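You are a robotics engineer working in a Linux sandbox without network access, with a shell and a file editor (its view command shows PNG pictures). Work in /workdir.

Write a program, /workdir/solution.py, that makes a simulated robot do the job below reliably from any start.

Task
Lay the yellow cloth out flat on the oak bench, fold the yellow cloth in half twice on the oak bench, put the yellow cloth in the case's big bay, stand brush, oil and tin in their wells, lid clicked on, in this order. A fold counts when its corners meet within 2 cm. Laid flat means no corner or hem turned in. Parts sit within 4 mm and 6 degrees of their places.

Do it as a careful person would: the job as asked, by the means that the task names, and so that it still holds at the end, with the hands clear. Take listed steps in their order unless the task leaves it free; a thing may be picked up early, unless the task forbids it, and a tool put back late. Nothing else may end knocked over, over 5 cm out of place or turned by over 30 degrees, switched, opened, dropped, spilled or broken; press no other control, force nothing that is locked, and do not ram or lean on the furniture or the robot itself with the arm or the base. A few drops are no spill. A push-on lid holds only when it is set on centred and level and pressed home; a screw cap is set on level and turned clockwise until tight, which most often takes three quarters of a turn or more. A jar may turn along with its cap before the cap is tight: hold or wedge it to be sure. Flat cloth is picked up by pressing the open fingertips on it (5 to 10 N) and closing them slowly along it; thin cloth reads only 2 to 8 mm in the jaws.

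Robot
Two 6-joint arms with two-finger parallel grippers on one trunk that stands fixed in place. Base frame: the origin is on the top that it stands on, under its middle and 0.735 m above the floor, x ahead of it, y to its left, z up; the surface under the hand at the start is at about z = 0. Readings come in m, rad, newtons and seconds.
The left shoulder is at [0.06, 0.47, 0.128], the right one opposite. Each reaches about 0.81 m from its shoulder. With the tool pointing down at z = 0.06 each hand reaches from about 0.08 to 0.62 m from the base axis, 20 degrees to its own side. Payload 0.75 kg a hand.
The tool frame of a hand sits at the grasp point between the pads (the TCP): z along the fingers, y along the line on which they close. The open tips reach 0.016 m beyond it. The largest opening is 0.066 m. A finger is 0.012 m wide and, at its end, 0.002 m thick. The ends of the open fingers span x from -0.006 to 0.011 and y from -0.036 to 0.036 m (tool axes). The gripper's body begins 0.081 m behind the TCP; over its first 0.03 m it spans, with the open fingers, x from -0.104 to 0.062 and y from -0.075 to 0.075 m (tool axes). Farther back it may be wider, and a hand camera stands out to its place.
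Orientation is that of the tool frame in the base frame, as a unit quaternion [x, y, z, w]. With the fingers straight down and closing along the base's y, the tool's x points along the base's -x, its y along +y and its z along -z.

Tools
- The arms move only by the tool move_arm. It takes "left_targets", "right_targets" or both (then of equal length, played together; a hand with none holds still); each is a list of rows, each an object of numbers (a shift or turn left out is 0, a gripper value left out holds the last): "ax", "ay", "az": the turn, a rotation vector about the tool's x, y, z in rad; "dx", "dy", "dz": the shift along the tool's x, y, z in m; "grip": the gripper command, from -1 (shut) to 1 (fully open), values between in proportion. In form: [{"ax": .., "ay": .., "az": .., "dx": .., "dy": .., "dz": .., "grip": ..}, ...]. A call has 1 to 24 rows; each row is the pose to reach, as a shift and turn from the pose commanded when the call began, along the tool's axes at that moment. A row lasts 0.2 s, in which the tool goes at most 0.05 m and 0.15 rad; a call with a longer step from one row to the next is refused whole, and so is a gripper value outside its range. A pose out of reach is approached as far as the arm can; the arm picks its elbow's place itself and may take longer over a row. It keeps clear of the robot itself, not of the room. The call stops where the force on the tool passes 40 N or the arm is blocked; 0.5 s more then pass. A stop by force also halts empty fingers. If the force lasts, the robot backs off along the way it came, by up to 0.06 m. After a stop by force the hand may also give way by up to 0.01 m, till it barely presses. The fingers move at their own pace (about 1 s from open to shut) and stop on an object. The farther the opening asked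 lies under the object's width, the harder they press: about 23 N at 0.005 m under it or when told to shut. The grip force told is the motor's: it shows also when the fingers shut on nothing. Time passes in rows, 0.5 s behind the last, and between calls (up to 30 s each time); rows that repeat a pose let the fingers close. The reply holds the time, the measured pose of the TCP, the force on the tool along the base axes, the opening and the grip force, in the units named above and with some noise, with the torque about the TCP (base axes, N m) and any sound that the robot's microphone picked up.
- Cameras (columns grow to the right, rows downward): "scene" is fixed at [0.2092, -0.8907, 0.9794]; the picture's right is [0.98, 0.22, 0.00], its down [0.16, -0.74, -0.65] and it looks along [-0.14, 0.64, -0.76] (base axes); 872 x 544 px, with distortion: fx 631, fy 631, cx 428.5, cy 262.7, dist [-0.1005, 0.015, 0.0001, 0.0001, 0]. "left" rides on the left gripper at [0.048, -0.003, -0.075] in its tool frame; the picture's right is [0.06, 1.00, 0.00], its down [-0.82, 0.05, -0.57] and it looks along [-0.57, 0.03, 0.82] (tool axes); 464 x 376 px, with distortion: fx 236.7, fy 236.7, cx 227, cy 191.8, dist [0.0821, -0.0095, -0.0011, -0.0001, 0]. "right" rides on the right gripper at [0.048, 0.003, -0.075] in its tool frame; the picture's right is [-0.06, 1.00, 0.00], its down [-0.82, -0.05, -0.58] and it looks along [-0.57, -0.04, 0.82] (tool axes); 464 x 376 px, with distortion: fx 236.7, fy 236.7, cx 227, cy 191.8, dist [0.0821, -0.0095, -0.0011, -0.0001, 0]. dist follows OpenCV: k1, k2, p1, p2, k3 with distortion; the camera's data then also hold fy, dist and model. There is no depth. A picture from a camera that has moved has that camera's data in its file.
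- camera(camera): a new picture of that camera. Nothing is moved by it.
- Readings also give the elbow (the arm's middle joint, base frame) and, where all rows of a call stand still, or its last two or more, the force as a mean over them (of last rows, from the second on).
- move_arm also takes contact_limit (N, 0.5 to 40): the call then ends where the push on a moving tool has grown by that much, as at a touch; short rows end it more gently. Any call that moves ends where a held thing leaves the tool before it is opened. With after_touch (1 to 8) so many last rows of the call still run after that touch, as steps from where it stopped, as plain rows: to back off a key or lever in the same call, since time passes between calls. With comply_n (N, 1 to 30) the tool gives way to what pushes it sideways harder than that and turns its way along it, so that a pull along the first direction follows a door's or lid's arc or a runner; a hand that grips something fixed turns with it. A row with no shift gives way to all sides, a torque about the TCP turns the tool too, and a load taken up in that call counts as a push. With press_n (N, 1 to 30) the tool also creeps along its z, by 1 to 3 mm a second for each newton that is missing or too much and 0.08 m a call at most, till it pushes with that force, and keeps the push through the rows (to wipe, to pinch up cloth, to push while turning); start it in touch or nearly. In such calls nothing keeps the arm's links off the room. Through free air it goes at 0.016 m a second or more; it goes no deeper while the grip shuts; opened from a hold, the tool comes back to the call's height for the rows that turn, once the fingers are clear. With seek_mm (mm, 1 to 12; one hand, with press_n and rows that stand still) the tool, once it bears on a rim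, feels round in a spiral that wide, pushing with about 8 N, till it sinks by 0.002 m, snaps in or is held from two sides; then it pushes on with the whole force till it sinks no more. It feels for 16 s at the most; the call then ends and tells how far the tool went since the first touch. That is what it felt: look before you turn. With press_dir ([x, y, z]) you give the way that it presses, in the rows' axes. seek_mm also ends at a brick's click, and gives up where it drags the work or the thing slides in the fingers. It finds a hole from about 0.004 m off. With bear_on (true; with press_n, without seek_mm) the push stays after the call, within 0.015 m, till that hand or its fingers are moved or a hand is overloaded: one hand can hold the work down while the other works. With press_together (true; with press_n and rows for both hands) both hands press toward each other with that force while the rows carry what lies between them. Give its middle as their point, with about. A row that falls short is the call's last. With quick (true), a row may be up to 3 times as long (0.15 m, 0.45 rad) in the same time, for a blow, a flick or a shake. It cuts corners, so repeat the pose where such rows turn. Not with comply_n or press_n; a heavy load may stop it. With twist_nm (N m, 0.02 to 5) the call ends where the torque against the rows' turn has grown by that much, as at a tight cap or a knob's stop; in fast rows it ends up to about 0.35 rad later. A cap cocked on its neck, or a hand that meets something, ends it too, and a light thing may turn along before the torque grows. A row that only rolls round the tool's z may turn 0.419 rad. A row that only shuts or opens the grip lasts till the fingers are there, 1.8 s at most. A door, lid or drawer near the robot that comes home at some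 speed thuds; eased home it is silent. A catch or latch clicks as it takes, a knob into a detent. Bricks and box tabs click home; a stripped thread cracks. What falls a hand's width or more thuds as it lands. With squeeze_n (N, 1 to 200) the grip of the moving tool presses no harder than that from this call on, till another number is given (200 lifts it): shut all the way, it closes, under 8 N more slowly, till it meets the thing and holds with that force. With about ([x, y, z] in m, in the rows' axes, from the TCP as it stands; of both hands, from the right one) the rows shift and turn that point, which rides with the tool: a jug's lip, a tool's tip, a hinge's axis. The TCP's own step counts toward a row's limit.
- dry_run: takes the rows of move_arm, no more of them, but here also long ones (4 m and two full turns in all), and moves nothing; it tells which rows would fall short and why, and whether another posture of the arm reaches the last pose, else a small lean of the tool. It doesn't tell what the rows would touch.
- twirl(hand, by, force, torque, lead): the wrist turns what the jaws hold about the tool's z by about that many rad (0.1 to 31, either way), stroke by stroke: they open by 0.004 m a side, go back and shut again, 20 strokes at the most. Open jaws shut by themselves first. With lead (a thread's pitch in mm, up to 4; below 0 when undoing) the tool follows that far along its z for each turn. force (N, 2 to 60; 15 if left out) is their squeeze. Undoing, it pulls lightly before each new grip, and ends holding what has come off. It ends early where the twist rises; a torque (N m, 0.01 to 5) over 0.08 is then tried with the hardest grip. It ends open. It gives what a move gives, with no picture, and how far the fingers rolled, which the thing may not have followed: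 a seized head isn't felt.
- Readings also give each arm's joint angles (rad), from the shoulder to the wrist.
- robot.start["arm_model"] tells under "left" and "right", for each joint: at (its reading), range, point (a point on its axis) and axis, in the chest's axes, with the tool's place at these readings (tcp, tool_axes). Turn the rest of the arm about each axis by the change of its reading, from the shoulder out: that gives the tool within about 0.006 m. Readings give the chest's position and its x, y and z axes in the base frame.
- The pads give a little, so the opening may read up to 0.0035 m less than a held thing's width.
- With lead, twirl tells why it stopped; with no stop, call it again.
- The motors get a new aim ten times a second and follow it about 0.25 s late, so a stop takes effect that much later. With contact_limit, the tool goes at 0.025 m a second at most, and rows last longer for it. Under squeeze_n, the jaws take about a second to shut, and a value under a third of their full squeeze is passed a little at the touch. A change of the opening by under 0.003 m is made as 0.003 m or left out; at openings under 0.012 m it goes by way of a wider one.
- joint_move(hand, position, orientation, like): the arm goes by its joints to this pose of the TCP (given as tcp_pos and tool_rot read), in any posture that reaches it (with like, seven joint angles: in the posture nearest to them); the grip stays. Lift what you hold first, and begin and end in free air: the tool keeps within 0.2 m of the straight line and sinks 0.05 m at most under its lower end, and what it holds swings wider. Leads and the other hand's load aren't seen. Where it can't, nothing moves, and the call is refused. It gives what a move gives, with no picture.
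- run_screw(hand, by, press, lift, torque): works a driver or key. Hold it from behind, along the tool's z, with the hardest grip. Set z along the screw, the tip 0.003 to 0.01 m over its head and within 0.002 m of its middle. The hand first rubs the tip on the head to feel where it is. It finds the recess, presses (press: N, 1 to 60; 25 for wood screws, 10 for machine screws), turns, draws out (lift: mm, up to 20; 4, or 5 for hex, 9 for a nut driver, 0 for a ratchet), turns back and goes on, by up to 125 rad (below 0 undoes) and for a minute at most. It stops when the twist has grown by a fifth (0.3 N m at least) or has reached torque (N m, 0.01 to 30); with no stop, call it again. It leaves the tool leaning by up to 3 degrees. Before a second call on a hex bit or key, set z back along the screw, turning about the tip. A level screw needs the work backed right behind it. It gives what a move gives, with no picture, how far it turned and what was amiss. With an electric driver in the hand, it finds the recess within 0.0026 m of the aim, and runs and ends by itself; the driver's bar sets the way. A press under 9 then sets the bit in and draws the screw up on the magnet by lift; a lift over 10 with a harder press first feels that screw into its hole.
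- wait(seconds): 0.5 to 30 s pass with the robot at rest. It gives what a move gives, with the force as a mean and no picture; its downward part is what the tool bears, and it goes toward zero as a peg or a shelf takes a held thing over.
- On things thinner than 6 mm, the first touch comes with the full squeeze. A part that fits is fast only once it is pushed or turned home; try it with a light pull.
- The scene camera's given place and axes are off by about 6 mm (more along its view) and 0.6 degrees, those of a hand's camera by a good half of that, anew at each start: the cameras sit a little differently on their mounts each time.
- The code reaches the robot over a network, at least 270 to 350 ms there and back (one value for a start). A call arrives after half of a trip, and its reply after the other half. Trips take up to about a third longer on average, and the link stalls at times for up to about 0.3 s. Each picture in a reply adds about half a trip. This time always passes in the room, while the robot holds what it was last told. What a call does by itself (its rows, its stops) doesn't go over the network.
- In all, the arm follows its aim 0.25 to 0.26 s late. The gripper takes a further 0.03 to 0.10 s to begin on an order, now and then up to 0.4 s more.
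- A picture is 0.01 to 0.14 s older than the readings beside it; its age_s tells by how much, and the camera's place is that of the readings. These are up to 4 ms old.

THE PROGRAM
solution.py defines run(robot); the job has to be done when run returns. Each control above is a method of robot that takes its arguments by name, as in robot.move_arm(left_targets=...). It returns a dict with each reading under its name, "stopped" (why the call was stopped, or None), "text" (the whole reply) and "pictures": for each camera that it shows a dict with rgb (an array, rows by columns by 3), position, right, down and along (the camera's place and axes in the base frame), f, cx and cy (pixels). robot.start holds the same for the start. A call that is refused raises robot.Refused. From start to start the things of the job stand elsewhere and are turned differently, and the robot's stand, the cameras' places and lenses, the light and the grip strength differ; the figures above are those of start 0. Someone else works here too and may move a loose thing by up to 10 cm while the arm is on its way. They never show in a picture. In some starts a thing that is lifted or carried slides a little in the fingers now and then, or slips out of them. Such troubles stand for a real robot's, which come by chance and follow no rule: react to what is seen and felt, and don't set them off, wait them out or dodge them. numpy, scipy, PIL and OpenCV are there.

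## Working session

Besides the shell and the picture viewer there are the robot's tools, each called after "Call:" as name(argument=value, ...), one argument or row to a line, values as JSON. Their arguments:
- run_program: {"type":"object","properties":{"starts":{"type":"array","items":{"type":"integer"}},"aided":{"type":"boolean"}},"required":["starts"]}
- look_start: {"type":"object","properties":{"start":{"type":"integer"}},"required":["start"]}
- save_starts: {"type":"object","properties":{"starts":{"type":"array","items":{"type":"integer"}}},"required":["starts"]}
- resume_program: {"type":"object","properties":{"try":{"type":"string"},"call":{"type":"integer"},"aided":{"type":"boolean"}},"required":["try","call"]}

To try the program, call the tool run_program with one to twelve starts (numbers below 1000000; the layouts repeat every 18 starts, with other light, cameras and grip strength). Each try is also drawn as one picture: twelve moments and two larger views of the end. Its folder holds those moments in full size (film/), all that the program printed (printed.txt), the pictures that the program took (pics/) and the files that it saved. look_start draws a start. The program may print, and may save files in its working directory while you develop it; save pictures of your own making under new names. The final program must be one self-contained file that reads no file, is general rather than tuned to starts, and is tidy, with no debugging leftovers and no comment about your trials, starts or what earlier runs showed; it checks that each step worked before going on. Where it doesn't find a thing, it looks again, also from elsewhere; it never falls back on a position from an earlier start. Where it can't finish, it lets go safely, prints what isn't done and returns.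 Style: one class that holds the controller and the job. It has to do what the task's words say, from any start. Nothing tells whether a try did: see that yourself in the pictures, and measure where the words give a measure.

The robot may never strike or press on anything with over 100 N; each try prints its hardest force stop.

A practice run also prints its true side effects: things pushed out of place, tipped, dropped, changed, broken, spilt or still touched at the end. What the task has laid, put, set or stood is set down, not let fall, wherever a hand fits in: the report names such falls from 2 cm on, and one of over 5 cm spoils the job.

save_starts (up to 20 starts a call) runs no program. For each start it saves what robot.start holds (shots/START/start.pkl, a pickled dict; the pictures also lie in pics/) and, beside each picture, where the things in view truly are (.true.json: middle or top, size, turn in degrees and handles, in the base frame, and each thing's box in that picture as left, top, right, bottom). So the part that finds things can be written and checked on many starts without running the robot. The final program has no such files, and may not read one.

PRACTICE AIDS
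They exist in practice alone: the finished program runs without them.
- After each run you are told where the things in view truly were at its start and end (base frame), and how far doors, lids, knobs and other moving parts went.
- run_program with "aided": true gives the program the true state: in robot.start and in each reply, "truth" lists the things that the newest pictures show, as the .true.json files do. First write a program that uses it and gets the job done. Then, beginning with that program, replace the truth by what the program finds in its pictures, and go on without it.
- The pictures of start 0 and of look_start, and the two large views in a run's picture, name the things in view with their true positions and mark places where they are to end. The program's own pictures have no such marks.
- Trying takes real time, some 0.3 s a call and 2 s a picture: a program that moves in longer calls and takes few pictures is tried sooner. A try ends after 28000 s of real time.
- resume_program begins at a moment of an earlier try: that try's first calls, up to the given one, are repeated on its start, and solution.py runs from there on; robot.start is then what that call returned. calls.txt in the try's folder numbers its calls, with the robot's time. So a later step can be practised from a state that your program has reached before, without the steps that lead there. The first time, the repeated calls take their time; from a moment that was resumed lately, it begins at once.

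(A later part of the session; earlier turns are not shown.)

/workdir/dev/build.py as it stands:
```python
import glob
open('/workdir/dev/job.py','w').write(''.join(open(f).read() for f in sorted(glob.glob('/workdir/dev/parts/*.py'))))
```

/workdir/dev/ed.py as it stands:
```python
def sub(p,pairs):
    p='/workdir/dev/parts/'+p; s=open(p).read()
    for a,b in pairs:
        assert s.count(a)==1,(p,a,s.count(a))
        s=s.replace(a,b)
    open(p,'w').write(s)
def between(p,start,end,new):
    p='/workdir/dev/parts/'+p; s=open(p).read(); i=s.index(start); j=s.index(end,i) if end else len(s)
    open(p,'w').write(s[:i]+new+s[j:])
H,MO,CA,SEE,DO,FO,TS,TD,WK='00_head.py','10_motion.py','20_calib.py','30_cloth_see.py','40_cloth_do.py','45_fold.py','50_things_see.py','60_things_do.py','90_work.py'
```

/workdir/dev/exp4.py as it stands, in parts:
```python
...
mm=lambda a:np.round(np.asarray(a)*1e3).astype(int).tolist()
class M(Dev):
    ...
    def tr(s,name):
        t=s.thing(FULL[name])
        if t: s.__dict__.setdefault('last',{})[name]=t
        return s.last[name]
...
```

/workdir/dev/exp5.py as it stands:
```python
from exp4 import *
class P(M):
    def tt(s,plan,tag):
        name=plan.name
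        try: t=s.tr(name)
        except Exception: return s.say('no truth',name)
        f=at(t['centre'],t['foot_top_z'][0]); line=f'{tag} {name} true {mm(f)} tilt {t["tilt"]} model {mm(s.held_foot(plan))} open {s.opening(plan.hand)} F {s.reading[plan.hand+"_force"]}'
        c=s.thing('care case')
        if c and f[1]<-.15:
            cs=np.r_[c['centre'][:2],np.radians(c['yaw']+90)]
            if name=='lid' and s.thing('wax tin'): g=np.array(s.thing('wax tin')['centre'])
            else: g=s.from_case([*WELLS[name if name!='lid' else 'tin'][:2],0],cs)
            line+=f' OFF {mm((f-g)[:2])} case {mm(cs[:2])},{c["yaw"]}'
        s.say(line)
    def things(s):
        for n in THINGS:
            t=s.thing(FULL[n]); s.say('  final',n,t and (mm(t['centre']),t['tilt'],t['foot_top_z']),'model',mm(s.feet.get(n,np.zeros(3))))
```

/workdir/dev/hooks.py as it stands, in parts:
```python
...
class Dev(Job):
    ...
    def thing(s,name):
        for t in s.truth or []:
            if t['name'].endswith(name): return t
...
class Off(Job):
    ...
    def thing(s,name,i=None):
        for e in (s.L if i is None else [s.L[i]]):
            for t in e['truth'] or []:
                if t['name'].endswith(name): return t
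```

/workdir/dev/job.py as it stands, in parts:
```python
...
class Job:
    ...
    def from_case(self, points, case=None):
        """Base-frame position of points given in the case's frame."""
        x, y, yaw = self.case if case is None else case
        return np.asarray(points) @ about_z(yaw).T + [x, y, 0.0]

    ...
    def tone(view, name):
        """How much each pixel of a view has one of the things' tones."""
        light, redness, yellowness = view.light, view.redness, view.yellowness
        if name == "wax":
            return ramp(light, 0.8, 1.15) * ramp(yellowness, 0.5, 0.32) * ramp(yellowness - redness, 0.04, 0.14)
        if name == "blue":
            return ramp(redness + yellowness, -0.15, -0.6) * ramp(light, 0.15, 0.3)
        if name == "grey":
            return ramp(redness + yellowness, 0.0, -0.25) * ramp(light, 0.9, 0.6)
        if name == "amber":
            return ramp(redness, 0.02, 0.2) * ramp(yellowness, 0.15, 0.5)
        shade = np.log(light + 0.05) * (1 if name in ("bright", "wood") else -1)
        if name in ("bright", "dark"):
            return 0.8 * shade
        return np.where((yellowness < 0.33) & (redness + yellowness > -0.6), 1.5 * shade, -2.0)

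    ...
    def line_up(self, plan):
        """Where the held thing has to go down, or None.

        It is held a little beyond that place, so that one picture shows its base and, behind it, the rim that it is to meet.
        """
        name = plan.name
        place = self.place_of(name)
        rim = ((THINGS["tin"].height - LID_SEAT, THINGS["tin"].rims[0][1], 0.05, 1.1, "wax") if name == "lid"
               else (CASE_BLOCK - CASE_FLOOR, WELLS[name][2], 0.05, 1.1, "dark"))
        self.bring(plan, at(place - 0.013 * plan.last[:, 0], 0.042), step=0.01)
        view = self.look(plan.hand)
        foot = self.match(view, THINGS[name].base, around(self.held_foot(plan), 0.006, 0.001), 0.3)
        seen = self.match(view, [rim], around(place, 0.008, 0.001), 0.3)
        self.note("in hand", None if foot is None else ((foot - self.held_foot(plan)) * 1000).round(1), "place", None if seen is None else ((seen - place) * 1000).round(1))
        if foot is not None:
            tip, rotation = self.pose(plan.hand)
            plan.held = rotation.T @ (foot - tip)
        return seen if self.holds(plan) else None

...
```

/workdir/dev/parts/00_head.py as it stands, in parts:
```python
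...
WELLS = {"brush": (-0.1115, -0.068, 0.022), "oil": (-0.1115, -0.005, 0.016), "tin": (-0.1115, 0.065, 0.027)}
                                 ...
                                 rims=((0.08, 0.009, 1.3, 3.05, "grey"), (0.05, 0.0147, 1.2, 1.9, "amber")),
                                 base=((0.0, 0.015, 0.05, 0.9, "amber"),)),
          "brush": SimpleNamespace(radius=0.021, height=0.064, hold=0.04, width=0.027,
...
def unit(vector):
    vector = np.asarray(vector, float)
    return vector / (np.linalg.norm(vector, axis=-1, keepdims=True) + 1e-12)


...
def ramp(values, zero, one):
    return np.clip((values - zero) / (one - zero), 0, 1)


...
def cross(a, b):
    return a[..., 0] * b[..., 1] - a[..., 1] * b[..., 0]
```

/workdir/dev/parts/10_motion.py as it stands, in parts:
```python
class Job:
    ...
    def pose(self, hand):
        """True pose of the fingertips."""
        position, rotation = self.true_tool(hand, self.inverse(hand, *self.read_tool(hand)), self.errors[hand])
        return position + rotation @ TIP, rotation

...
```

```bash
cd /workdir/dev && cat parts/30_cloth_see.py parts/40_cloth_do.py
```

```text
    # ------------------------------------------------------------------ seeing the cloth

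    def map_cloth(self, views, z=0.003):
        """The cloth's outline from above, as these views show it, or None."""
        points = grid(*MAP_RANGE, 0.001, z)
        total, weights, close = (np.zeros(points.shape[:2], np.float32) for _ in range(3))
        for view in views:
            pixels = project(view, points)
            rays = view.pos - points
            steep = rays[..., 2] / norm(rays)
            seen = in_picture(view, pixels) & (sample(view.robot, pixels) < 0.5) & (rays @ view.rot[:, 2] < 0)
            weight = seen * steep**8 / rays[..., 2] ** 3
            total += weight * sample(view.yellowness - view.redness, pixels)
            weights += weight
            if view.camera in HANDS:
                close = np.maximum(close, seen * steep)
        yellow = total / (weights + 1e-9)
        count, labels = cv2.connectedComponents(cv2.morphologyEx((yellow > 0.34).astype(np.uint8), cv2.MORPH_OPEN, disc(1)))
        strong = np.bincount(labels[yellow > 0.55], minlength=count)
        strong[0] = 0
        if strong.max() < 3000:
            return None
        parts = np.isin(labels, np.flatnonzero((strong > 150) & (strong > 0.4 * np.bincount(labels.ravel()))))
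        joined = cv2.morphologyEx((parts | (labels == strong.argmax())).astype(np.uint8), cv2.MORPH_CLOSE, disc(3))
        border = max(cv2.findContours(joined, cv2.RETR_EXTERNAL, cv2.CHAIN_APPROX_NONE)[0], key=cv2.contourArea)
        mask = cv2.fillPoly(np.zeros_like(joined), [border], 1)
        outline = resample(gaussian_filter1d(map_points(border[:, 0, ::-1]), 1.2, axis=0, mode="wrap"))
        area = cross(outline, np.roll(outline, -1, 0)).sum() / 2
        rim = cv2.morphologyEx(mask, cv2.MORPH_GRADIENT, disc(8))
        return SimpleNamespace(outline=outline if area > 0 else outline[::-1], area=abs(area), mask=mask, views=views,
                               middle=map_points(np.argwhere(mask).mean(0)), unseen=rim & (close < 0.8))

    def look_down(self, hand, spot, height):
        """A view of a spot from above it; the other hand makes room."""
        tip = at(spot, height)
        toward = heading(spot - SHOULDERS[hand])
        choices = [(tip - at(back * along(toward), 0.0), toward + shift) for back in np.arange(0.0, 0.25, 0.03)
                   for shift in (0.0, 0.8, -0.8)]
        poses = [(point, hand_viewing(point, at(spot, 0.0), yaw)) for point, yaw in choices]
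        pose = next((pose for pose in poses if self.slack(hand, *pose) > 0.05 and room_gap(*pose) > 0.01), None)
        if pose is None:
            return None
        self.make_room(other(hand), pose)
        self.travel(hand, *pose, OPEN)
        return self.look(hand)

    def make_room(self, hand, pose):
        """Park this hand if it is near a pose that the other one is to take."""
        if hands_gap(self.pose(hand), pose) < 0.12 or norm(self.pose(hand)[0][:2] - pose[0][:2]) < 0.3:
            self.park(hand)

    def survey_cloth(self, spot=None, z=0.003):
        """Map the cloth, looking down on it until all of its outline is seen."""
        views = [self.look("scene")]
        cloth = self.map_cloth(views, z)
        spots = [cloth.middle] if spot is None and cloth else [] if spot is None else [spot]
        spots += [CLOTH_SPOT + [0.0, y] for y in (0.0, 0.2, -0.2)]
        for _ in range(6):
            hand = "left" if spots[0][1] > -0.03 else "right"
            view = self.look_down(hand, spots.pop(0), 0.27)
            views += [view] if view else []
            cloth = self.map_cloth(views, z)
            if cloth:
                count, _, stats, middles = cv2.connectedComponentsWithStats(cloth.unseen)
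                if count == 1 or stats[1:, 4].max() < 150:
                    break
                spots = [map_points(middles[1 + stats[1:, 4].argmax(), ::-1])]
            elif not spots:
                break
        if cloth is None:
            raise Unfinished("the cloth was not found")
        return cloth

    def cloth_tips(self, cloth):
        """Tips of the outline: place, way inward, and how much each looks like a true corner."""
        outline = cloth.outline
        fine, middle, coarse = (tip_angles(outline, reach) for reach in (7, 15, 30))
        blend = fine + middle + 0.5 * coarse
        tips = []
        for k in np.flatnonzero((blend == minimum_filter1d(blend, 41, mode="wrap")) & (middle < 2.6)):
            ahead, behind = (unit(outline[(k + step) % len(outline)] - outline[k]) for step in (28, -28))
            inward = heading(ahead) + coarse[k] / 2
            score = -2.0 * max(0, fine[k] - 1.8) - 1.5 * max(0, middle[k] - 1.75) - max(0, abs(coarse[k] - 1.55) - 0.25)
            tips.append(cloth_tip(outline[k], wrap(inward), pointed=middle[k] < 2.1, score=score))
        return tips

    def fit_box(self, cloth):
        """The outline as a four-sided figure: its corners, and how far the outline strays from it."""
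        outline = cloth.outline
        corners = cv2.boxPoints(cv2.minAreaRect((outline * 1000).astype(np.float32))).astype(float) / 1000
        if cross(corners[1] - corners[0], corners[2] - corners[1]) < 0:
            corners = corners[::-1]
        marks = [int(norm(outline - corner).argmin()) for corner in corners]
        lines, bulge = [], 0.0
        for start, end in zip(marks, np.roll(marks, -1)):
            side = np.roll(outline, -start, 0)[:(end - start) % len(outline)]
            if len(side) < 40:
                return None
            line = cv2.fitLine(side[12:-12].astype(np.float32), cv2.DIST_L1, 0, 1e-4, 1e-4).ravel().astype(float)
            lines.append((line[2:], line[:2]))
            bulge = max(bulge, np.abs(cross(line[:2], side[12:-12] - line[2:])).max())
        corners = np.array([p + d * cross(q - p, e) / (cross(d, e) + 1e-9)
                            for (p, d), (q, e) in zip(lines, lines[-1:] + lines[:-1])])
        return SimpleNamespace(corners=corners, tips=outline[marks], bulge=bulge,
                               sides=norm(np.roll(corners, -1, 0) - corners),
                               blunt=np.array([norm(outline - corner).min() for corner in corners]),
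                               points=minimum_filter1d(tip_angles(outline, 10), 13, mode="wrap")[marks])

    # ------------------------------------------------------------------ handling the cloth

    def press_way(self, hand):
        """The way to press, in the rows' axes, so that the soft arm pushes straight down."""
        arm = self.arms[hand]
        outward = unit(self.pose(hand)[0][:2] - SHOULDERS[hand])
        return (arm.command[1].T @ unit(at(-0.3 * outward, -1.0))).tolist()

    def holds_cloth(self, *hands):
        return all(0.0005 < self.opening(hand) < 0.02 for hand in hands)

    def plan_bite(self, hand, tip, sense, avoid=None):
        """A pinch at a tip of the cloth's outline: one finger beside the cloth, the other on it; or None.

        The hand tilts about its closing line where it must.
        """
        waist = heading(tip.point - SHOULDERS[hand])
        yaw = waist + wrap(tip.inward + sense * np.pi / 2 - waist)
        for tilt in (0.0, 0.15, -0.15, 0.3, -0.3, 0.45, -0.45):
            bite = SimpleNamespace(**vars(tip), yaw=yaw, tilt=tilt)
            self.aim_bite(bite, bite.point, bite.layers)
            poses = [(at(xy, z), bite.rotation) for xy, z in ((bite.spot, 0.0), (bite.spot, 0.05), (bite.grip, 0.0))]
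            if self.things_gap(*poses[0], bite.opening) > 0.005 and all(
                    self.slack(hand, *pose) > 0.05 and room_gap(*pose) > 0.012
                    and (avoid is None or hands_gap(pose, avoid) > 0.015) for pose in poses):
                return bite
        return None

    @staticmethod
    def aim_bite(bite, point, layers):
        """Set where the jaws come down and end, and how they roll as they close, so that the outer finger scrapes the bench."""
        bite.point = point
        bite.spot, bite.grip = (point + (share * bite.opening - bite.outside) * along(bite.inward) for share in (0.5, 1.0))
        bite.openings = np.linspace(bite.opening, 0, int(bite.opening / 0.006) + 1)
        rolls = (layers - 0.7) * PRESSED_LAYER / np.clip(bite.openings, 0.015, bite.opening - bite.outside - 0.006)
        bite.rotations = [hand_down(bite.yaw, bite.tilt * along(bite.yaw) + roll * (bite.outside > 0) * along(bite.inward))
                          for roll in rolls]
        bite.rotation = bite.rotations[0]

    def plan_bites(self, tips, senses):
        """Pinches for both hands (left, right), with a pose in which the left one waits for the right; or None."""
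        left, free = self.plan_bite("left", tips[0], senses[0]), self.plan_bite("right", tips[1], senses[1])
        if not left or not free:
            return None
        tip, toward = at(left.grip, 0.016), heading(tips[1].point - tips[0].point)
        best = None
        for lean, aside in [(0.0, 0.0), *product((0.35, 0.55, 0.75), (0.0, 0.6, -0.6, 1.1, -1.1))]:
            waiting = self.upright("left", tip, left.yaw, lean * along(toward + aside))
            clear = self.slack("left", tip, waiting) > 0.05 and min(room_gap(tip, waiting), self.things_gap(tip, waiting, 0.0)) > 0.01
            right = clear and self.plan_bite("right", tips[1], senses[1], (tip, waiting))
            cost = right and abs(left.tilt) + abs(right.tilt) + 0.2 * lean
            if right and (best is None or cost < best.cost):
                best = SimpleNamespace(left=left, right=right, waiting=waiting, cost=cost)
                if abs(right.tilt) <= abs(free.tilt):
                    break
        return best

    def sight_tip(self, hand, bite):
        """Where the hovering hand sees the tip that it is to pinch, or None."""
        view = self.look(hand)
        band = 0.018 if bite.pointed else 0.003
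        points = at(bite.point, 0.0) + grid((-0.03, 0.04), (-band, band + 0.0005), 0.001, LAYER) @ about_z(bite.inward).T
        yellow = sample(view.yellowness - view.redness, project(view, points)) > 0.34
        inside = np.flatnonzero(np.convolve(yellow.any(1), np.ones(8), "valid") == 8)
        if not len(inside):
            return None
        first = inside[0]
        if first == 0:
            return None if yellow[0].mean() > 0.5 else bite.point
        return points[first, int(round(np.nonzero(yellow[first:first + 3])[1].mean())), :2]

    def pinch(self, hand, bite):
        """Look at the tip, press the open fingertips down, close them toward the inner one and lift a little."""
        for again, extra in enumerate((0.0, -1.0, 1.5)):
            if self.travel(hand, at(bite.spot, 0.0) - 0.06 * bite.rotation[:, 2], bite.rotation, OPEN,
                           height=0.04 if again else 0.09):
                return False
            point = self.sight_tip(hand, bite)
            self.note("sighted", hand, None if point is None else ((point - bite.point) * 1000).round())
            if point is None:
                return False
            bite.opening += 0.004 * bool(again)
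            self.aim_bite(bite, point, bite.layers + extra)
            spot, rotation, opening = bite.spot, bite.rotation, bite.opening
            if self.go(hand, *[(at(spot, z), rotation, opening) for z in (0.035, 0.007 + PRESSED_LAYER * bite.layers)], step=0.008):
                return False
            position, axes = self.arms[hand].command
            rows = [(position + at((opening - now) / 2 * along(bite.inward), 0.0) - (turned - rotation) @ TIP,
                     turned @ rotation.T @ axes, now) for turned, now in zip(bite.rotations, bite.openings)]
            if self.send({hand: rows[:1] * 4 + rows + rows[-1:] * 5}, press_n=8, press_dir=self.press_way(hand)):
                self.set_jaws([hand], [0.0] * 3)
            self.st(hand, 'closed')
            self.floor[hand] = self.pose(hand)[0][2] - PRESSED_LAYER * bite.layers - 0.005 * abs(bite.tilt)
            self.go(hand, *[(at(bite.grip, 0.02), rotation)] * 2)
            self.note("pinch", hand, bite.point, "yaw", round(bite.yaw, 2), "tilt", bite.tilt, "extra", extra, self.holds_cloth(hand), self.opening(hand))
            if self.holds_cloth(hand):
                return True
            self.set_jaws([hand], [0.02] * 2)
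        return False

    def take(self, bites):
        """Pinch with the left hand and then with the right; if either fails, both let go."""
        self.make_room("right", (at(bites.left.spot, 0.05), bites.left.rotation))
        for hand, bite in zip(HANDS, (bites.left, bites.right)):
            if not self.pinch(hand, bite):
                self.missed.append(bite.point)
                self.let_go(hand)
                if hand == "right":
                    self.set_down("left")
                return False
            if hand == "left":
                self.go("left", (at(bite.grip, 0.016), bites.waiting))
        return True

    def left_behind(self, hand, bite):
        """Whether the raised hand sees a layer that still lies where it pinched."""
        view = self.look(hand)
        pixels = project(view, at(bite.point, 0.0) + grid((0.002, 0.02), (-0.012, 0.012), 0.002, LAYER) @ about_z(bite.inward).T)
        seen = in_picture(view, pixels) & (sample(view.robot, pixels) < 0.5)
        yellow = sample(view.yellowness - view.redness, pixels) > 0.34
        self.note("left behind", hand, seen.mean().round(2), (yellow & seen).sum() / max(1, seen.sum()))
        return (yellow & seen).sum() > 0.3 * max(seen.sum(), 20)

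    def hang(self, bites, middle, span, yaws):
        """Lift the pinched cloth until it hangs from both hands, side by side over `middle`."""
        left, right = bites.left.grip, bites.right.grip
        start, angle, apart = (left + right) / 2, heading(left - right), norm(left - right)
        first = {"left": bites.left.yaw, "right": bites.right.yaw}
        self.move_pair(*[self.pair(start + share * (middle - start), apart + share * (span - apart), z,
                                   {hand: first[hand] + share * (yaws[hand] - first[hand]) for hand in HANDS},
                                   angle + share * wrap(np.pi / 2 - angle))
                         for share, z in ((0.0, 0.05), (0.1, 0.13), (0.35, 0.22), (0.7, 0.3), (1.0, 0.34))], step=0.03)

    def set_down(self, *hands):
        """Lower these hands to the bench and let the cloth go."""
        self.move({hand: [(at(self.pose(hand)[0], 0.012), self.pose(hand)[1])] for hand in hands}, step=0.02)
        self.let_go(*hands)

    def let_go(self, *hands, rise=0.08):
        """Open the jaws a little where they are and draw the hands back."""
        self.set_jaws(hands, [min(OPEN, max(self.opening(hand) for hand in hands) + 0.014)] * 2)
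        poses = {hand: self.pose(hand) for hand in hands}
        self.move({hand: [(tip - 0.025 * rotation[:, 2] + z * UP, rotation) for z in (0.005, rise)]
                   for hand, (tip, rotation) in poses.items()}, step=0.015)

    def let_go_flat(self, layers, forward, spots):
        """Let go of an edge that lies toward `forward`, and press out the arches which the pinches leave in it.

        `spots` are where the shut fingertips press, forward and outward of where they held it.
        """
        grips = {hand: self.pose(hand) for hand in HANDS}
        across = unit(grips["left"][0] - grips["right"][0])[:2]

        def visit(stops, **options):
            self.move({hand: [(at(tip[:2] + ahead * forward + side * out * across, self.floor[hand] + z), rotation, opening)
                              for ahead, out, z, opening in stops]
                       for (hand, (tip, rotation)), side in zip(grips.items(), (1, -1))}, **options)

        stack = LAYER * layers
        visit([(0.0, 0.0, stack + 0.005, 0.016)] * 2 + [(0.012, 0.0, stack + 0.012, 0.016), (0.024, 0.0, stack + 0.03, 0.016),
                                                      (0.02, 0.0, 0.055, 0.016)], step=0.008)
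        self.C("released")
        visit([(*spots[0], 0.055, 0.0)] * 2)
        for spot in spots:
            visit([(*spot, z, 0.0) for z in (stack + 0.018, stack + 0.006, stack / 2 - 0.004, stack / 2 - 0.004, stack + 0.018)],
                  step=0.008, free=False)
            self.C("ironed")
        visit([(*spots[-1], 0.09, 0.02)])

    def pair(self, middle, span, z, yaws, angle=np.pi / 2, lean=(0.0, 0.0)):
        """Poses of both hands, `span` apart with the left one toward `angle`, leaning apart as far as needed."""
        best = (-np.inf, None)
        for apart, both in product(np.arange(0.0, 0.75, 0.07), (0.0, 0.1, 0.2)):
            poses = {}
            for hand, side in zip(HANDS, (1, -1)):
                tip = at(middle + side * span / 2 * along(angle), z)
                poses[hand] = (tip, self.upright(hand, tip, yaws[hand], lean - (both + side * apart) * along(angle)))
            gap = min(hands_gap(*poses.values()) - 0.025, *(room_gap(*pose) - 0.015 for pose in poses.values()))
            best = max(best, (gap - 0.01 * apart, poses), key=lambda entry: entry[0])
            if gap > 0:
                return poses
        return best[1]

    def move_pair(self, *pairs, **options):
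        return self.move({hand: [pair[hand] for pair in pairs] for hand in HANDS}, **options)

    # ------------------------------------------------------------------ laying the cloth flat

    def plan_spread(self, tips, middle):
        """How the hands take these two tips (left, right) and turn to lay the cloth by them, or None."""
        across = tips[0].point - tips[1].point
        side = np.sign(cross(middle - tips[1].point, across))
        swing = wrap(np.pi / 2 - heading(across))
        plans = []
        for senses in product((1, -1), repeat=2):
            bites = self.plan_bites(tips, senses)
            if bites:
                yaws = {hand: bite.yaw + swing + np.clip(wrap(heading([side, -sign]) - bite.inward - swing), -0.9, 0.9)
                        for hand, bite, sign in zip(HANDS, (bites.left, bites.right), (1, -1))}
                roll = max(abs(yaws["left"] + 1), abs(yaws["right"] - 1))
                if roll < 2.45:
                    plans.append(SimpleNamespace(bites=bites, yaws=yaws, side=side, tips=tips,
                                                 cost=0.6 * bites.cost + 0.1 * roll + 0.5 * max(0, abs(swing) - 1.3)))
        return min(plans, key=lambda plan: plan.cost, default=None)

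    def choose_spread(self, cloth):
        """The best two tips to spread the cloth by: like corners, an edge's length apart and on one side of it."""
        last = self.last_round
        gained = cloth.area > last.area + 0.012
        tips = self.cloth_tips(cloth)
        for tip in tips:
            if any(norm(tip.point - point) < 0.05 for point in last.points):
                tip.score += -1.5 if not gained else 0.1 if last.edge else -0.5
            tip.score += 0.2 * self.chance.random() - sum(norm(tip.point - point) < 0.03 for point in self.missed[-4:])
            if last.edge and cloth.area < 0.058:
                tip.opening, tip.outside = 0.05, -0.008
        rated = []
        for two in combinations(tips, 2):
            two = sorted(two, key=lambda tip: -tip.point[1])
            across = two[0].point - two[1].point
            offsets = cross(unit(across), cloth.outline - two[1].point)
            beyond = min(offsets.max(), -offsets.min())
            if norm(across) > 0.12:
                rated.append((two[0].score + two[1].score - 10 * beyond
                              - 5 * max(0, 0.29 - norm(across)) - 30 * max(0, norm(across) - 0.33), two))
        plans = []
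        for rating, two in sorted(rated, key=lambda entry: -entry[0]):
            if plans and rating < max(score for score, _ in plans):
                break
            for order in (two, two[::-1]):
                plan = self.plan_spread(order, cloth.middle) if order[0].point[1] > order[1].point[1] - 0.08 else None
                if plan:
                    plans.append((rating - plan.cost, plan))
        return max(plans, key=lambda entry: entry[0], default=(0, None))[1]

    def stretch(self, middle, span, z, yaws):
        """Draw the hands apart until the soft arms lag because the cloth is taut; returns the taut length."""
        least = 0.003
        while span < 0.335 and self.holds_cloth(*HANDS):
            span += 0.012
            self.move_pair(self.pair(middle, span, z, yaws), step=0.004, free=False)
            lag = span - norm(self.pose("left")[0] - self.pose("right")[0])
            least = min(least, max(lag, 0.0))
            if lag - least > 0.006:
                return span - 1.8 * lag
        return span

    def spread(self, cloth, plan):
        """Take two tips, lift the cloth, stretch it and lay it down while drawing it along the bench."""
        if not self.take(plan.bites):
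            return
        span = min(norm(plan.bites.left.grip - plan.bites.right.grip), 0.27)
        middle = CLOTH_SPOT + [0.06 * plan.side, 0.0]
        self.hang(plan.bites, middle, span, plan.yaws)
        span = self.stretch(middle, span, 0.34, plan.yaws)
        self.C(f"span {span:.3f} {self.opening('left')} {self.opening('right')}")
        y = CLOTH_SPOT[1] + max(0.0, span - 0.28) / 2
        stages = LAY_NEAR if plan.side > 0 else LAY_FAR
        holding = [hand for hand in HANDS if self.holds_cloth(hand)]
        if len(holding) == 1:
            hand, = holding
            self.park(other(hand))
            tips = [np.array([x, y, z]) for x, z in stages]
            self.go(hand, *[(tip, self.upright(hand, tip, plan.yaws[hand])) for tip in tips], step=0.025)
        elif holding:
            self.move_pair(*[self.pair(np.array([x, y]), span, z, plan.yaws, lean=np.array([2.5 * max(0, x - 0.48), 0.0]))
                             for x, z in stages], step=0.02)
        edge = self.holds_cloth(*HANDS) and 0.245 < span < 0.305
        self.missed = []
        self.last_round = SimpleNamespace(points=[self.pose(hand)[0][:2] for hand in holding], edge=edge, area=cloth.area)
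        if edge:
            self.let_go_flat(1, np.array([-plan.side, 0.0]), CORNER_SPOTS)
        else:
            self.let_go(*(holding or HANDS))
```

```bash
cd /workdir/dev && cat parts/45_fold.py exp4.py tin.py tin2.py l.sh
```

```text
    # ------------------------------------------------------------------ folding

    def plan_first_fold(self, box):
        """How the hands take the two far corners of the flat cloth, or None."""
        ends = [box.tips[np.argmax(box.tips @ [1, side])] for side in (1, -1)]
        inward = heading(ends[0] - ends[1]) + np.pi / 2
        plans = [(0.8 * (left + right), self.plan_bites([cloth_tip(ends[0], inward + np.pi / 4 + left),
                                                         cloth_tip(ends[1], inward - np.pi / 4 - right)], (1, -1)))
                 for left, right in product((0.0, 0.25, 0.5), repeat=2)]
        return min((plan for plan in plans if plan[1]), key=lambda plan: plan[0] + plan[1].cost, default=(0, None))[1]

    def plan_second_fold(self, box):
        """How the hands take the right end of the folded strip, at its open corners and at its fold; or None."""
        far, near = (np.argmax(box.tips @ way) for way in ([1, -1], [-1, -1]))
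        inward = heading(box.corners[far] - box.corners[near]) + np.pi / 2
        plans = [(0.8 * (left + right), self.plan_bites([cloth_tip(box.tips[far], inward + 0.65 + left, layers=2),
                                                         cloth_tip(box.tips[near], inward - 0.7 + right, layers=2)], (1, -1)))
                 for left, right in product((0.0, 0.2), (0.0, 0.25))]
        return min((plan for plan in plans if plan[1]), key=lambda plan: plan[0] + plan[1].cost, default=(0, None))[1]

    def corner_ahead(self, view, side, line, z):
        """The left (`side` 1) or right (-1) corner of the cloth that lies on the bench beyond x = `line`, or None."""
        cloth = self.map_cloth([view], z)
        if cloth is None or (cloth.outline[:, 0] > line).sum() < 30:
            return None
        reach = np.where(cloth.outline[:, 0] > line, cloth.outline @ [1.0, side], -np.inf)
        corner = cloth.outline[reach.argmax()]
        around = project(view, edge_ring(at(corner, z), 0.006, 12)[0])
        seen = in_picture(view, around).all() and sample(view.robot, around).max() < 0.5
        angle = tip_angles(cloth.outline, 14)[reach.argmax()]
        self.note("corner", view.camera, side, corner, seen, angle)
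        return corner if seen and angle < 2.5 else None

    def lay_lower_half(self, fold, yaws):
        """Draw the hanging cloth backwards over the bench; returns its trailing corners if they lie well."""
        looking = {"left": -fold.looking, "right": fold.looking}
        stages = [(0.37, 0.34, 0.0), (0.32, 0.3, 0.0), (0.25, 0.27, 0.0), (0.18, 0.25, 0.3), (0.09, 0.205, 0.7),
                  (0.0, 0.15, 1.0), (0.035, 0.14, 1.0)]
        self.move_pair(*[self.pair(np.add(fold.back, [x, 0.0]), fold.span, z,
                                   {hand: yaws[hand] + share * (looking[hand] - yaws[hand]) for hand in HANDS},
                                   lean=np.array([0.2 * share, 0.0])) for x, z, share in stages], step=0.02)
        self.call("wait", seconds=0.5)
        views = [self.look(hand) for hand in HANDS]
        self.gaps('half')
        sighted = [[self.corner_ahead(view, side, fold.back[0] + 0.1, LAYER * fold.layers) for view in views[::side]]
                   for side in (1, -1)]
        for left, right in product(*sighted):
            if left is not None and right is not None and abs(norm(left - right) - fold.width) < 0.025:
                return np.array([left, right])
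        return None

    def took_all(self, bites):
        """Raise the pinched edge to see that no layer stays on the bench; if one does, put the edge back."""
        left, right = bites.left, bites.right
        middle, yaws = (left.grip + right.grip) / 2, {"left": left.yaw, "right": right.yaw}
        span, angle = norm(left.grip - right.grip), heading(left.grip - right.grip)
        inward = along(angle + np.pi / 2)
        self.move_pair(self.pair(middle + 0.025 * inward, span, 0.06, yaws, angle), step=0.015)
        self.C("raised")
        if self.holds_cloth(*HANDS) and not self.left_behind("left", left) and not self.left_behind("right", right):
            return True
        self.move_pair(*[self.pair(middle, span, z, yaws, angle) for z in (0.03, 0.012)], step=0.015)
        self.let_go_flat(left.layers, -inward, CORNER_SPOTS)
        return False

    def fold(self, fold, bites):
        """Hang the cloth from an edge, lay its lower half down backwards and its upper half forwards onto it.

        Returns the corners beneath, which the held ones were put on, or None.
        """
        if not self.take(bites):
            return None
        if fold.layers > 1 and not self.took_all(bites):
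            return None
        swing = wrap(np.pi / 2 - heading(bites.left.grip - bites.right.grip))
        yaws = {"left": bites.left.yaw + swing, "right": bites.right.yaw + swing}
        self.hang(bites, np.add(fold.back, [0.3, 0.0]), fold.span, yaws)
        self.gaps('hang')
        for tries_left in (2, 1, 0):
            corners = self.lay_lower_half(fold, yaws)
            if corners is not None or not tries_left or not self.holds_cloth(*HANDS):
                break
            self.move_pair(*[self.pair(np.add(fold.back, [x, 0.0]), fold.span, z, yaws) for x, z in ((0.12, 0.28), (0.25, 0.35))])
        if corners is None or not self.holds_cloth(*HANDS):
            self.move_pair(self.pair(np.add(fold.back, [0.0, 0.0]), fold.span, 0.012, yaws), step=0.02)
            self.let_go(*HANDS)
            return None
        angle = heading(corners[0] - corners[1])
        forward = along(angle - np.pi / 2)
        start = np.add(fold.back, [0.035, 0.0])
        target = corners[0] - fold.inset[0] * forward - (fold.inset[1] + fold.span / 2) * along(angle)
        turned = {hand: yaw + angle - np.pi / 2 for hand, yaw in yaws.items()}
        self.move_pair(*[self.pair(start + share * (target - start), fold.span, z, turned,
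                                   np.pi / 2 + min(1, 2 * share) * (angle - np.pi / 2))
                         for share, z in ((0.35, 0.125), (0.6, 0.1), (0.82, 0.06), (0.96, 0.03))], step=0.02)
        self.move_pair(self.pair(target, fold.span, 0.008 + 2 * LAYER * fold.layers, turned, angle), step=0.01)
        self.gaps('down'); self.st('left'); self.st('right')
        held = self.holds_cloth(*HANDS)
        self.let_go_flat(2 * fold.layers, forward, CORNER_SPOTS)
        self.gaps('folded')
        return corners if held else None

    def count_folds(self, cloth, box):
        """How often the cloth lies folded, going by its outline; None unless it is flat or neatly folded."""
        if box is None:
            return None
        short, long = sorted((box.sides[::2], box.sides[1::2]), key=sum)
        if short.min() > 0.29 and cloth.area > 0.089 and box.bulge < 0.012:
            return 0 if (box.blunt < np.where(box.points < 2.05, 0.028, 0.016)).all() else None
        if long.min() > 0.29 and 0.135 < short.min() and short.max() < 0.175 and box.bulge < 0.014:
            return 1
        if box.sides.min() > 0.13 and box.sides.max() < 0.185 and box.bulge < 0.02:
            return 2
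        return None

    def fold_cloth(self):
        """Lay the cloth flat and fold it twice, starting over where a fold has gone wrong; returns its outline."""
        made, spot = None, None
        for _ in range(ROUNDS):
            cloth = self.survey_cloth(spot, 0.003 + LAYER * (made or 0))
            box = self.fit_box(cloth)
            seen = self.count_folds(cloth, box)
            self.state_log(cloth, box, seen, made)
            made = seen if seen in (0, made) else None
            if made == 2:
                return box
            bites = None if made is None else (self.plan_first_fold, self.plan_second_fold)[made](box)
            if bites:
                made += self.fold(FOLDS[made], bites) is not None
                self.last_round = SimpleNamespace(points=[np.add(FOLDS[0].back, [0.05, y]) for y in (-0.15, 0.15)], edge=True, area=1.0)
                spot = np.add(FOLDS[made == 2].back, [0.11, 0.0])
                continue
            plan = self.choose_spread(cloth)
            self.maps[-1]["tips"] = plan and plan.tips
            if plan is None:
                raise Unfinished("the cloth lies where the hands cannot take it")
            self.spread(cloth, plan)
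            made, spot = None, CLOTH_SPOT
        raise Unfinished("the cloth could not be laid flat and folded")

    def stow(self, box):
        """Draw the folded cloth by the middle of its right edge over the case's wall into the bay."""
        hand = "right"
        far, near = (box.corners[np.argmax(box.corners @ way)] for way in ([1, -1], [-1, -1]))
        inward = heading(far - near) + np.pi / 2
        bite = self.plan_bite(hand, cloth_tip((far + near) / 2, inward, layers=4, pointed=False), -1)
        self.park("left")
        if bite is None or not self.pinch(hand, bite):
            self.let_go(hand)
            return
        self.go(hand, (at(bite.grip + 0.015 * along(inward), 0.055), bite.rotation), step=0.015)
        self.gaps('raised')
        self.left_behind(hand, bite)
        start, goal = bite.grip, self.from_case(BAY_MIDDLE + [0.0, -0.045, 0.0])[:2]
        swing = wrap(self.case[2] + np.pi / 2 - inward)
        tips = [(at(start + [min(1, 2 * share), share] * (goal - start), z), min(1, 2 * share))
                for share, z in ((0.1, 0.06), (0.5, 0.06), (0.75, 0.055), (0.92, 0.04), (1.0, 0.02))]
        self.go(hand, *[(tip, self.upright(hand, tip, bite.yaw + share * swing)) for tip, share in tips], step=0.012)
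        self.gaps('in')
        self.let_go(hand)
        self.gaps('bay')
from exp import *
import re
def here(): return int(re.search(r'start(\d+)',os.getcwd()).group(1)) if 'start' in os.getcwd() else -1
FULL={'brush':'brush','oil':'bottle','tin':'wax tin','lid':'lid'}
mm=lambda a:np.round(np.asarray(a)*1e3).astype(int).tolist()
class M(Dev):
    C=Base.C; T=Base.T
    def __init__(s,*a):
        Dev.__init__(s,*a); s.maps=[]; s.i0=0
    def gaps(s,tag):
        T=s.T(); s.C(tag); s.say('GAPS',tag,[(i,j,int(norm(T[i]-T[j])*1e3)) for i,j in combinations(range(4),2) if norm(T[i]-T[j])<0.12])
    def survey_cloth(s,*a,**k):
        s.i0=len(s.views); return Dev.survey_cloth(s,*a,**k)
    def state_log(s,cl,b,seen,made):
        s.gaps('survey'); s.say('STATE seen',seen,'made',made,'area',round(cl.area,4),'open',s.thing('cloth')['lies_open'],b and (mm(b.sides),mm(b.bulge),mm(b.blunt),b.points.round(1).tolist()))
        s.maps.append(dict(views=range(s.i0,len(s.views)),tips=None,truth=s.T(),tag=f'{seen}')); s.made=made; s.ck('survey')
    def tr(s,name):
        t=s.thing(FULL[name])
        if t: s.__dict__.setdefault('last',{})[name]=t
        return s.last[name]
    def tt(s,name,hand,goal=None):
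        t=s.tr(name); f=at(t['centre'],t['foot_top_z'][0]); tip,R=s.pose(hand)
        s.say('   TRUE',name,(f*1e3).round(),'tilt',t['tilt'],'model-true',((tip+R@s.held-f)*1e3).round(1),'' if goal is None else ('true-goal',((f-goal)*1e3).round(1)))
    def true_feet(s):
        for n in THINGS:
            try: t=s.tr(n); s.feet[n]=at(t['centre'],0)
            except Exception: s.say('no truth',n)
class N(M):
    def old(s,run,n):
        o=Off(run); m=[m for m in o.maps if o.L[m['views'][-1]]['n']==n][0]
        cl=s.map_cloth([o.view(i) for i in m['views']],0.003+LAYER*(s.made or 0)); return cl,s.fit_box(cl)
    def slow_pinch(s,hand,bite,force=8,stages=(0.0,.3,.55,.8,1.0)):
        s.travel(hand, at(bite.spot, 0.0) - 0.06 * bite.rotation[:, 2], bite.rotation, OPEN, height=0.09)
        s.aim_bite(bite, s.sight_tip(hand,bite), bite.layers)
        spot, rotation, opening = bite.spot, bite.rotation, bite.opening
        s.go(hand, *[(at(spot, z), rotation, opening) for z in (0.035, 0.006 + LAYER * bite.layers)], step=0.008)
        last=0
        for st in stages:
            position, axes = s.arms[hand].command
            shares=np.zeros(4) if st==0 else np.linspace(last,st,4)[1:]
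            s.send({hand: [(position + (share-last) * at(bite.grip - spot, 0.0), axes, (1 - share) * opening) for share in shares]}, press_n=force, press_dir=s.press_way(hand),bear_on=True)
            last=st; s.st(hand,f'stage {st}'); s.C(); s.pic(hand,f'{st}')
        for z in (0.025,0.06,0.12):
            s.go(hand,(at(bite.grip+0.3*(z-.025)*along(bite.inward),z),rotation),step=0.02); s.C(f'z{z}'); s.pic(hand,f'z{z}')
    def edge_trial(s,hand,point,inward,sense,opening=0.06,outside=0.008,roll=0.06,force=8,pics=True,lift=0.09):
        tip=cloth_tip(np.array(point),inward,2,False,opening); tip.outside=outside
        b=s.plan_bite(hand,tip,sense); s.make_room(other(hand),(at(b.spot,.05),b.rotation))
        s.travel(hand, at(b.spot, 0.06), b.rotation, OPEN, height=0.09)
        s.aim_bite(b, s.sight_tip(hand,b), 2)
        R=hand_down(b.yaw,b.tilt*along(b.yaw)+roll*along(inward)); s.C('before')
        s.go(hand, *[(at(b.spot, z), R, opening) for z in (0.035, 0.008)], step=0.008)
        position, axes = s.arms[hand].command
        shares = np.r_[np.zeros(4), np.linspace(0, 1, int(opening / 0.007) + 1), np.ones(3)]
        s.send({hand: [(position + share * at(b.grip - b.spot, 0.0), axes, (1 - share) * opening) for share in shares]}, press_n=force, press_dir=s.press_way(hand))
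        s.st(hand,f'closed tilt {b.tilt} grip {mm(b.grip)}'); s.C('closed'); pics and s.pic(hand,'closed')
        g=s.pose(hand)[0][:2]
        s.go(hand,(at(g,0.025),R),(at(g+0.025*along(inward),lift),R),step=0.015); s.C('up'); s.pic(hand,'up')
        s.go(hand,(at(g,0.025),R),(at(g,0.01),R),step=0.015)
        s.go(hand,(at(g-0.012*along(inward),0.01),R,0.024),(at(g-0.02*along(inward),0.02),R,0.024),(at(g-0.04*along(inward),0.035),R,0.024),(at(g-0.04*along(inward),0.06),R,OPEN),step=0.006); s.C('released')
        pics and s.pic(hand,'rel')
    def watch(s,target,tip=(.37,.0,.07),hand='left'):
        tip=np.array(tip); best=max(((min(s.slack(hand,tip,R),.3)-.1*abs(d),R) for d in (0,.3,-.3,.6,-.6) for R in [hand_viewing(tip,np.array(target),heading(np.array(target)-tip)+np.pi+d)]),key=lambda e:e[0])
        best2=max(((min(s.slack(hand,tip,R),.3)-.1*abs(d),R) for d in (0,.3,-.3,.6,-.6) for R in [hand_viewing(tip,np.array(target),heading(np.array(target)-tip)+d)]),key=lambda e:e[0])
        R=best2[1] if best2[0]>0.03 else best[1]
        s.travel(hand,tip,R,OPEN,height=.1)
    def roll_pinch(s,hand,b,h,cap=0.015,force=8,stages=((0,.0),(0,.3),(.3,.6),(.6,1.)),eye='left'):
        s.travel(hand, at(b.spot, 0.06), b.rotation, OPEN, height=0.09)
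        s.aim_bite(b, s.sight_tip(hand,b), b.layers); w=b.opening
        def P(share):
            roll=h/np.clip((1-share)*w,cap,w-b.outside-.006)
            return at(b.spot+share*(b.grip-b.spot),0), hand_down(b.yaw,b.tilt*along(b.yaw)+roll*along(b.inward))
        s.go(hand, *[(at(b.spot, z), P(0)[1], w) for z in (0.035, 0.011)], step=0.008)
        for a,e in stages:
            position, axes = s.arms[hand].command; t0,R0=P(a)
            shares=np.r_[np.zeros(4*(a==0)),np.linspace(a,e,int((e-a)*w/.006)+2)[1:],np.ones(4*(e==1))]
            rows=[(position+(t-R@TIP)-(t0-R0@TIP),R@R0.T@axes,(1-k)*w) for k in shares for t,R in [P(k)]]
            s.send({hand:rows},press_n=force,press_dir=s.press_way(hand),**({'bear_on':True} if e<1 else {}))
            s.st(hand,f'stage {e}'); eye and s.pic(eye,f'{e}'); s.pic(hand,f'{e}')
        s.go(hand,(at(b.grip,0.02),b.rotation),(at(b.grip+0.01*along(b.inward),0.055),b.rotation),step=0.012); s.st(hand,'up'); s.C('up'); eye and s.pic(eye,'up'); s.pic(hand,'up')
from tcol import *
from mont import mont
ims=[]
for run in sys.argv[1].split(','):
  o=Off('050_start'+run); seen=set()
  for i,e in enumerate(o.L):
    if e['tag']=='line_up':
      v=o.view(i); n=min(THINGS,key=lambda n:abs(THINGS[n].width-.0015-v.opening))
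      if n in seen: continue
      seen.add(n); im=v.rgb[...,::-1].copy()
      ims.append((im[40:290,110:350],f'{run}:{i} {n}'))
cv2.imwrite('/workdir/tmp/a.png',mont(ims,6,270))
from tcol import *
for run in sys.argv[1].split(','):
  o=Off('050_start'+run); seen=set(); o.note=lambda *a:print('   ',*a[1:3],end='')
  for i,e in enumerate(o.L):
    if e['tag']=='line_up':
      v=o.view(i); n=min(THINGS,key=lambda n:abs(THINGS[n].width-.0012-v.opening))
      if n in seen: continue
      seen.add(n); t=o.thing(FULL[n],i); off=at(o.case[:2]-[.24,-.29],0); f=at(t['centre'],t['foot_top_z'][0])+off
      g=o.match(v,THINGS[n].base,around(f,.006,.001),.1); print('',run,n,None if g is None else ((g-f)*1e3).round(1))
#!/bin/bash
# l.sh RUN [pattern to drop]
grep -v "  pic \|CHECKPOINT" /workdir/runs/$1*/log.txt | grep -v "${2:-zzzz}" | sed -E 's/ t=[0-9]+ rt=[0-9]+//; s/, /,/g; s/ +/ /g' | cut -c1-170
```

```bash
cd /workdir/dev && cat tcol.py | head -12; python3 tin.py 0,5,7
```

```text
from hooks import *
FULL={'brush':'brush','oil':'bottle','tin':'wax tin','lid':'lid'}
RUNS=[f'049_start{k}' for k in (1,2,5,6,8,9,10,11,12,16,17)]
if __name__=='__main__':
  for run in RUNS:
    o=Off(run); out=run[9:]
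    idx={e['tag']:i for i,e in enumerate(o.L)}
    def val(tag,name,off):
        v=o.view(idx[tag]); t=o.thing(FULL[name],idx[tag]); f=at(t['centre'],0); w=unit(at((v.pos-f)[:2],0))
        P=np.array([f+w*a+np.cross(UP,w)*b+z*UP for a,b,z in off]); px=project(v,P)
        return ' %5.2f,%5.2f,%4.2f'%tuple(np.median(sample(m,px)) for m in (v.redness,v.yellowness,v.light))
    ring=lambda r,z:[(r*np.cos(a),r*np.sin(a),z) for a in np.arange(12)*np.pi/6]
```

View /workdir/tmp/a.png

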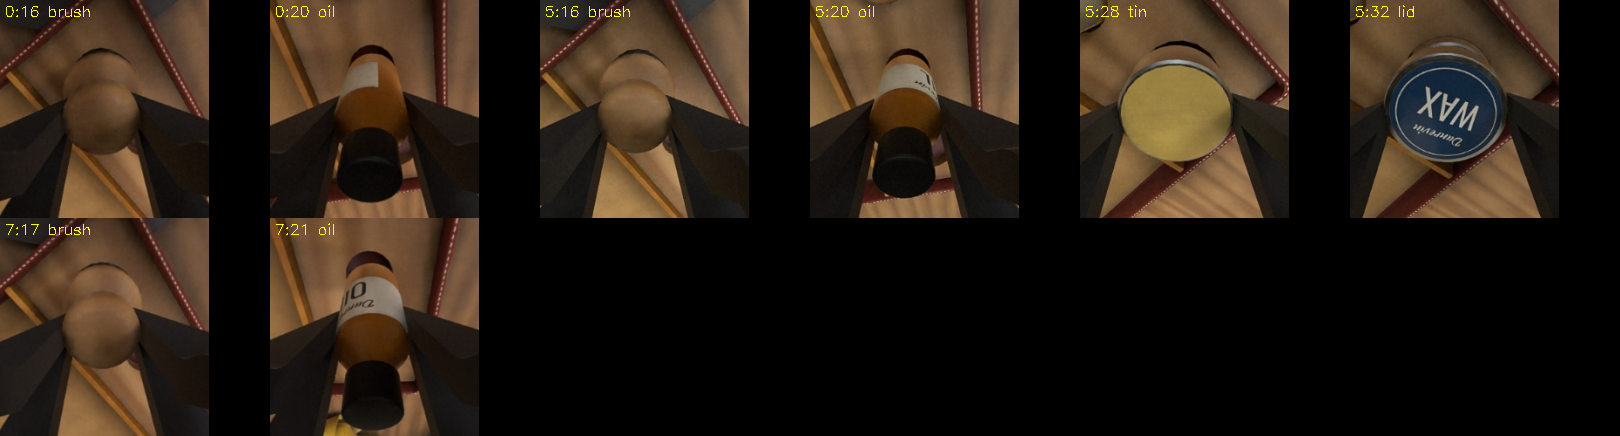

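```bash
cd /workdir/dev && python3 - <<'E'
from ed import *
sub(H,[('base=((0.0, 0.015, 0.05, 0.9, "amber"),))','base=((0.0, 0.015, 0.05, 0.9, "yellow"),))')])
sub(TS,[('''        shade = np.log''','''        if name == "yellow":
            return ramp(yellowness, 0.0, 0.4) * ramp(light, 0.15, 0.4)
        shade = np.log''')])
sub(TD,[('''        if foot is not None:
            tip, rotation = self.pose(plan.hand)
            plan.held''','''        self.rel(plan, foot, seen)
        if foot is not None:
            tip, rotation = self.pose(plan.hand)
            plan.held''')])
s=open('exp5.py').read()
s=s.replace("    def things(s):",'''    def rel(s,plan,foot,seen):
        if foot is None or seen is None or not s.truth: return
        try:
            t=s.tr(plan.name); c=s.thing('care case'); cs=np.r_[c['centre'][:2],np.radians(c['yaw']+90)]
            g=np.array(s.tr('tin')['centre']) if plan.name=='lid' else s.from_case([*WELLS[plan.name][:2],0],cs)
            e=((foot-seen)-(np.array(t['centre'])-g))[:2]; f=-unit(plan.last[:2,0])
            s.say('REL',plan.name,'measured-true fwd %.1f left %.1f'%(e@f*1e3,cross(f,e)*1e3),'dz',mm(foot[2]-t['foot_top_z'][0]),'tilt',t['tilt'])
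        except Exception as x: s.say('rel?',repr(x))
    def things(s):''')
open('exp5.py','w').write(s)
E
python3 build.py && python3 tin2.py 0,5,7,17 | grep oil; cat t13.py | head -50
```

```text
    yellow [0.35] 0 oil [ 0.7 -0.2  0. ]
    yellow [0.34] 5 oil [ 2.7  2.4 -0. ]
    yellow [0.46] 7 oil [0.6 0.9 0. ]
    yellow [0.33] 17 oil [ 2.9 -0.8  0. ]
# dry check of the things' handling with a kinematic robot and faked sight
import sys; sys.path.insert(0,'/workdir/dev'); sys.path.insert(0,'/workdir')
from fake import *
from exp5 import *
import json,glob
os.chdir('/workdir/tmp')
LAY=pickle.load(open('/workdir/dev/layouts.pkl','rb')) if os.path.exists('/workdir/dev/layouts.pkl') else None
class E(P):
    def tt(s,*a): pass
    def sight(s,v,name,near,reach,least=0):
        if name=='brush' and reach==0.01: return None
        return np.array(near,float)
    def follow_case(s,*a): return True
    def match(s,v,r,f,l): return f.mean(0)
    def in_place(s,p): return True
    def holds(s,p): return True
    def click_lid(s,p): return Job.click_lid(s,p) or True
    def look(s,c):
        return s.__dict__.setdefault('vv',{}).get(c) or s.vv.setdefault(c,Job.look(s,c))
    def move(s,ways,**k):
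        Q={h:[s.pose(h)] for h in HANDS}
        for pts in zip(*ways.values()):
            for h in HANDS: Q[h]+=s.between(h,Q[h][-1],(np.asarray(pts[list(ways).index(h)][0],float),pts[list(ways).index(h)][1]),3) if h in ways else [Q[h][-1]]*3
        g=min(hands_gap(a,b) for a,b in zip(*Q.values())); r=min(room_gap(*p) for h in ways for p in Q[h]); k2=min(s.slack(h,*p) for h in ways for p in Q[h])
        if g<.014 or r<.006 or k2<.02: s.say('TIGHT',sys._getframe(2).f_code.co_name,sys._getframe(3).f_code.co_name,round(g,3),round(r,3),round(k2,2))
        return Job.move(s,ways,**k)
    def command_for(s,hand,angles,before): return s.forward(hand,angles)
    def work(s):
        s.case=np.array([.24,-.29,0.]); 
        for h in HANDS: s.sync(h)
        s.park(*HANDS)
        for n in THINGS:
            t=[t for f in glob.glob(f'/workdir/shots/{K}/pics/*.true.json') for T in [json.load(open(f))] for t in (T if isinstance(T,list) else T['things']) if t['name'].endswith(FULL[n])]
            s.feet[n]=at(t[0]['centre'],0) if t else at((0.1+.1*len(s.feet),.25),0)
        s.say(s.feet); s.clear_bench(); s.say(s.feet)
        for n in ('brush','oil','tin','lid'): s.pack(n)
for K in eval(sys.argv[1]):
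    t=time.time(); launch(E,Fake(K)); L=open('log.txt').read(); print(K,round(time.time()-t),L.split('\n')[-2]); print(''.join(l+'\n' for l in L.split('\n') if 'TIGHT' in l or 'tight' in l)[:900],end='')
```

```bash
cd /workdir/dev && python3 t13.py "[0,9]"
```

```text
0 2 [189 t=330 rt=2] END
9 2 [188 t=330 rt=2] END
```

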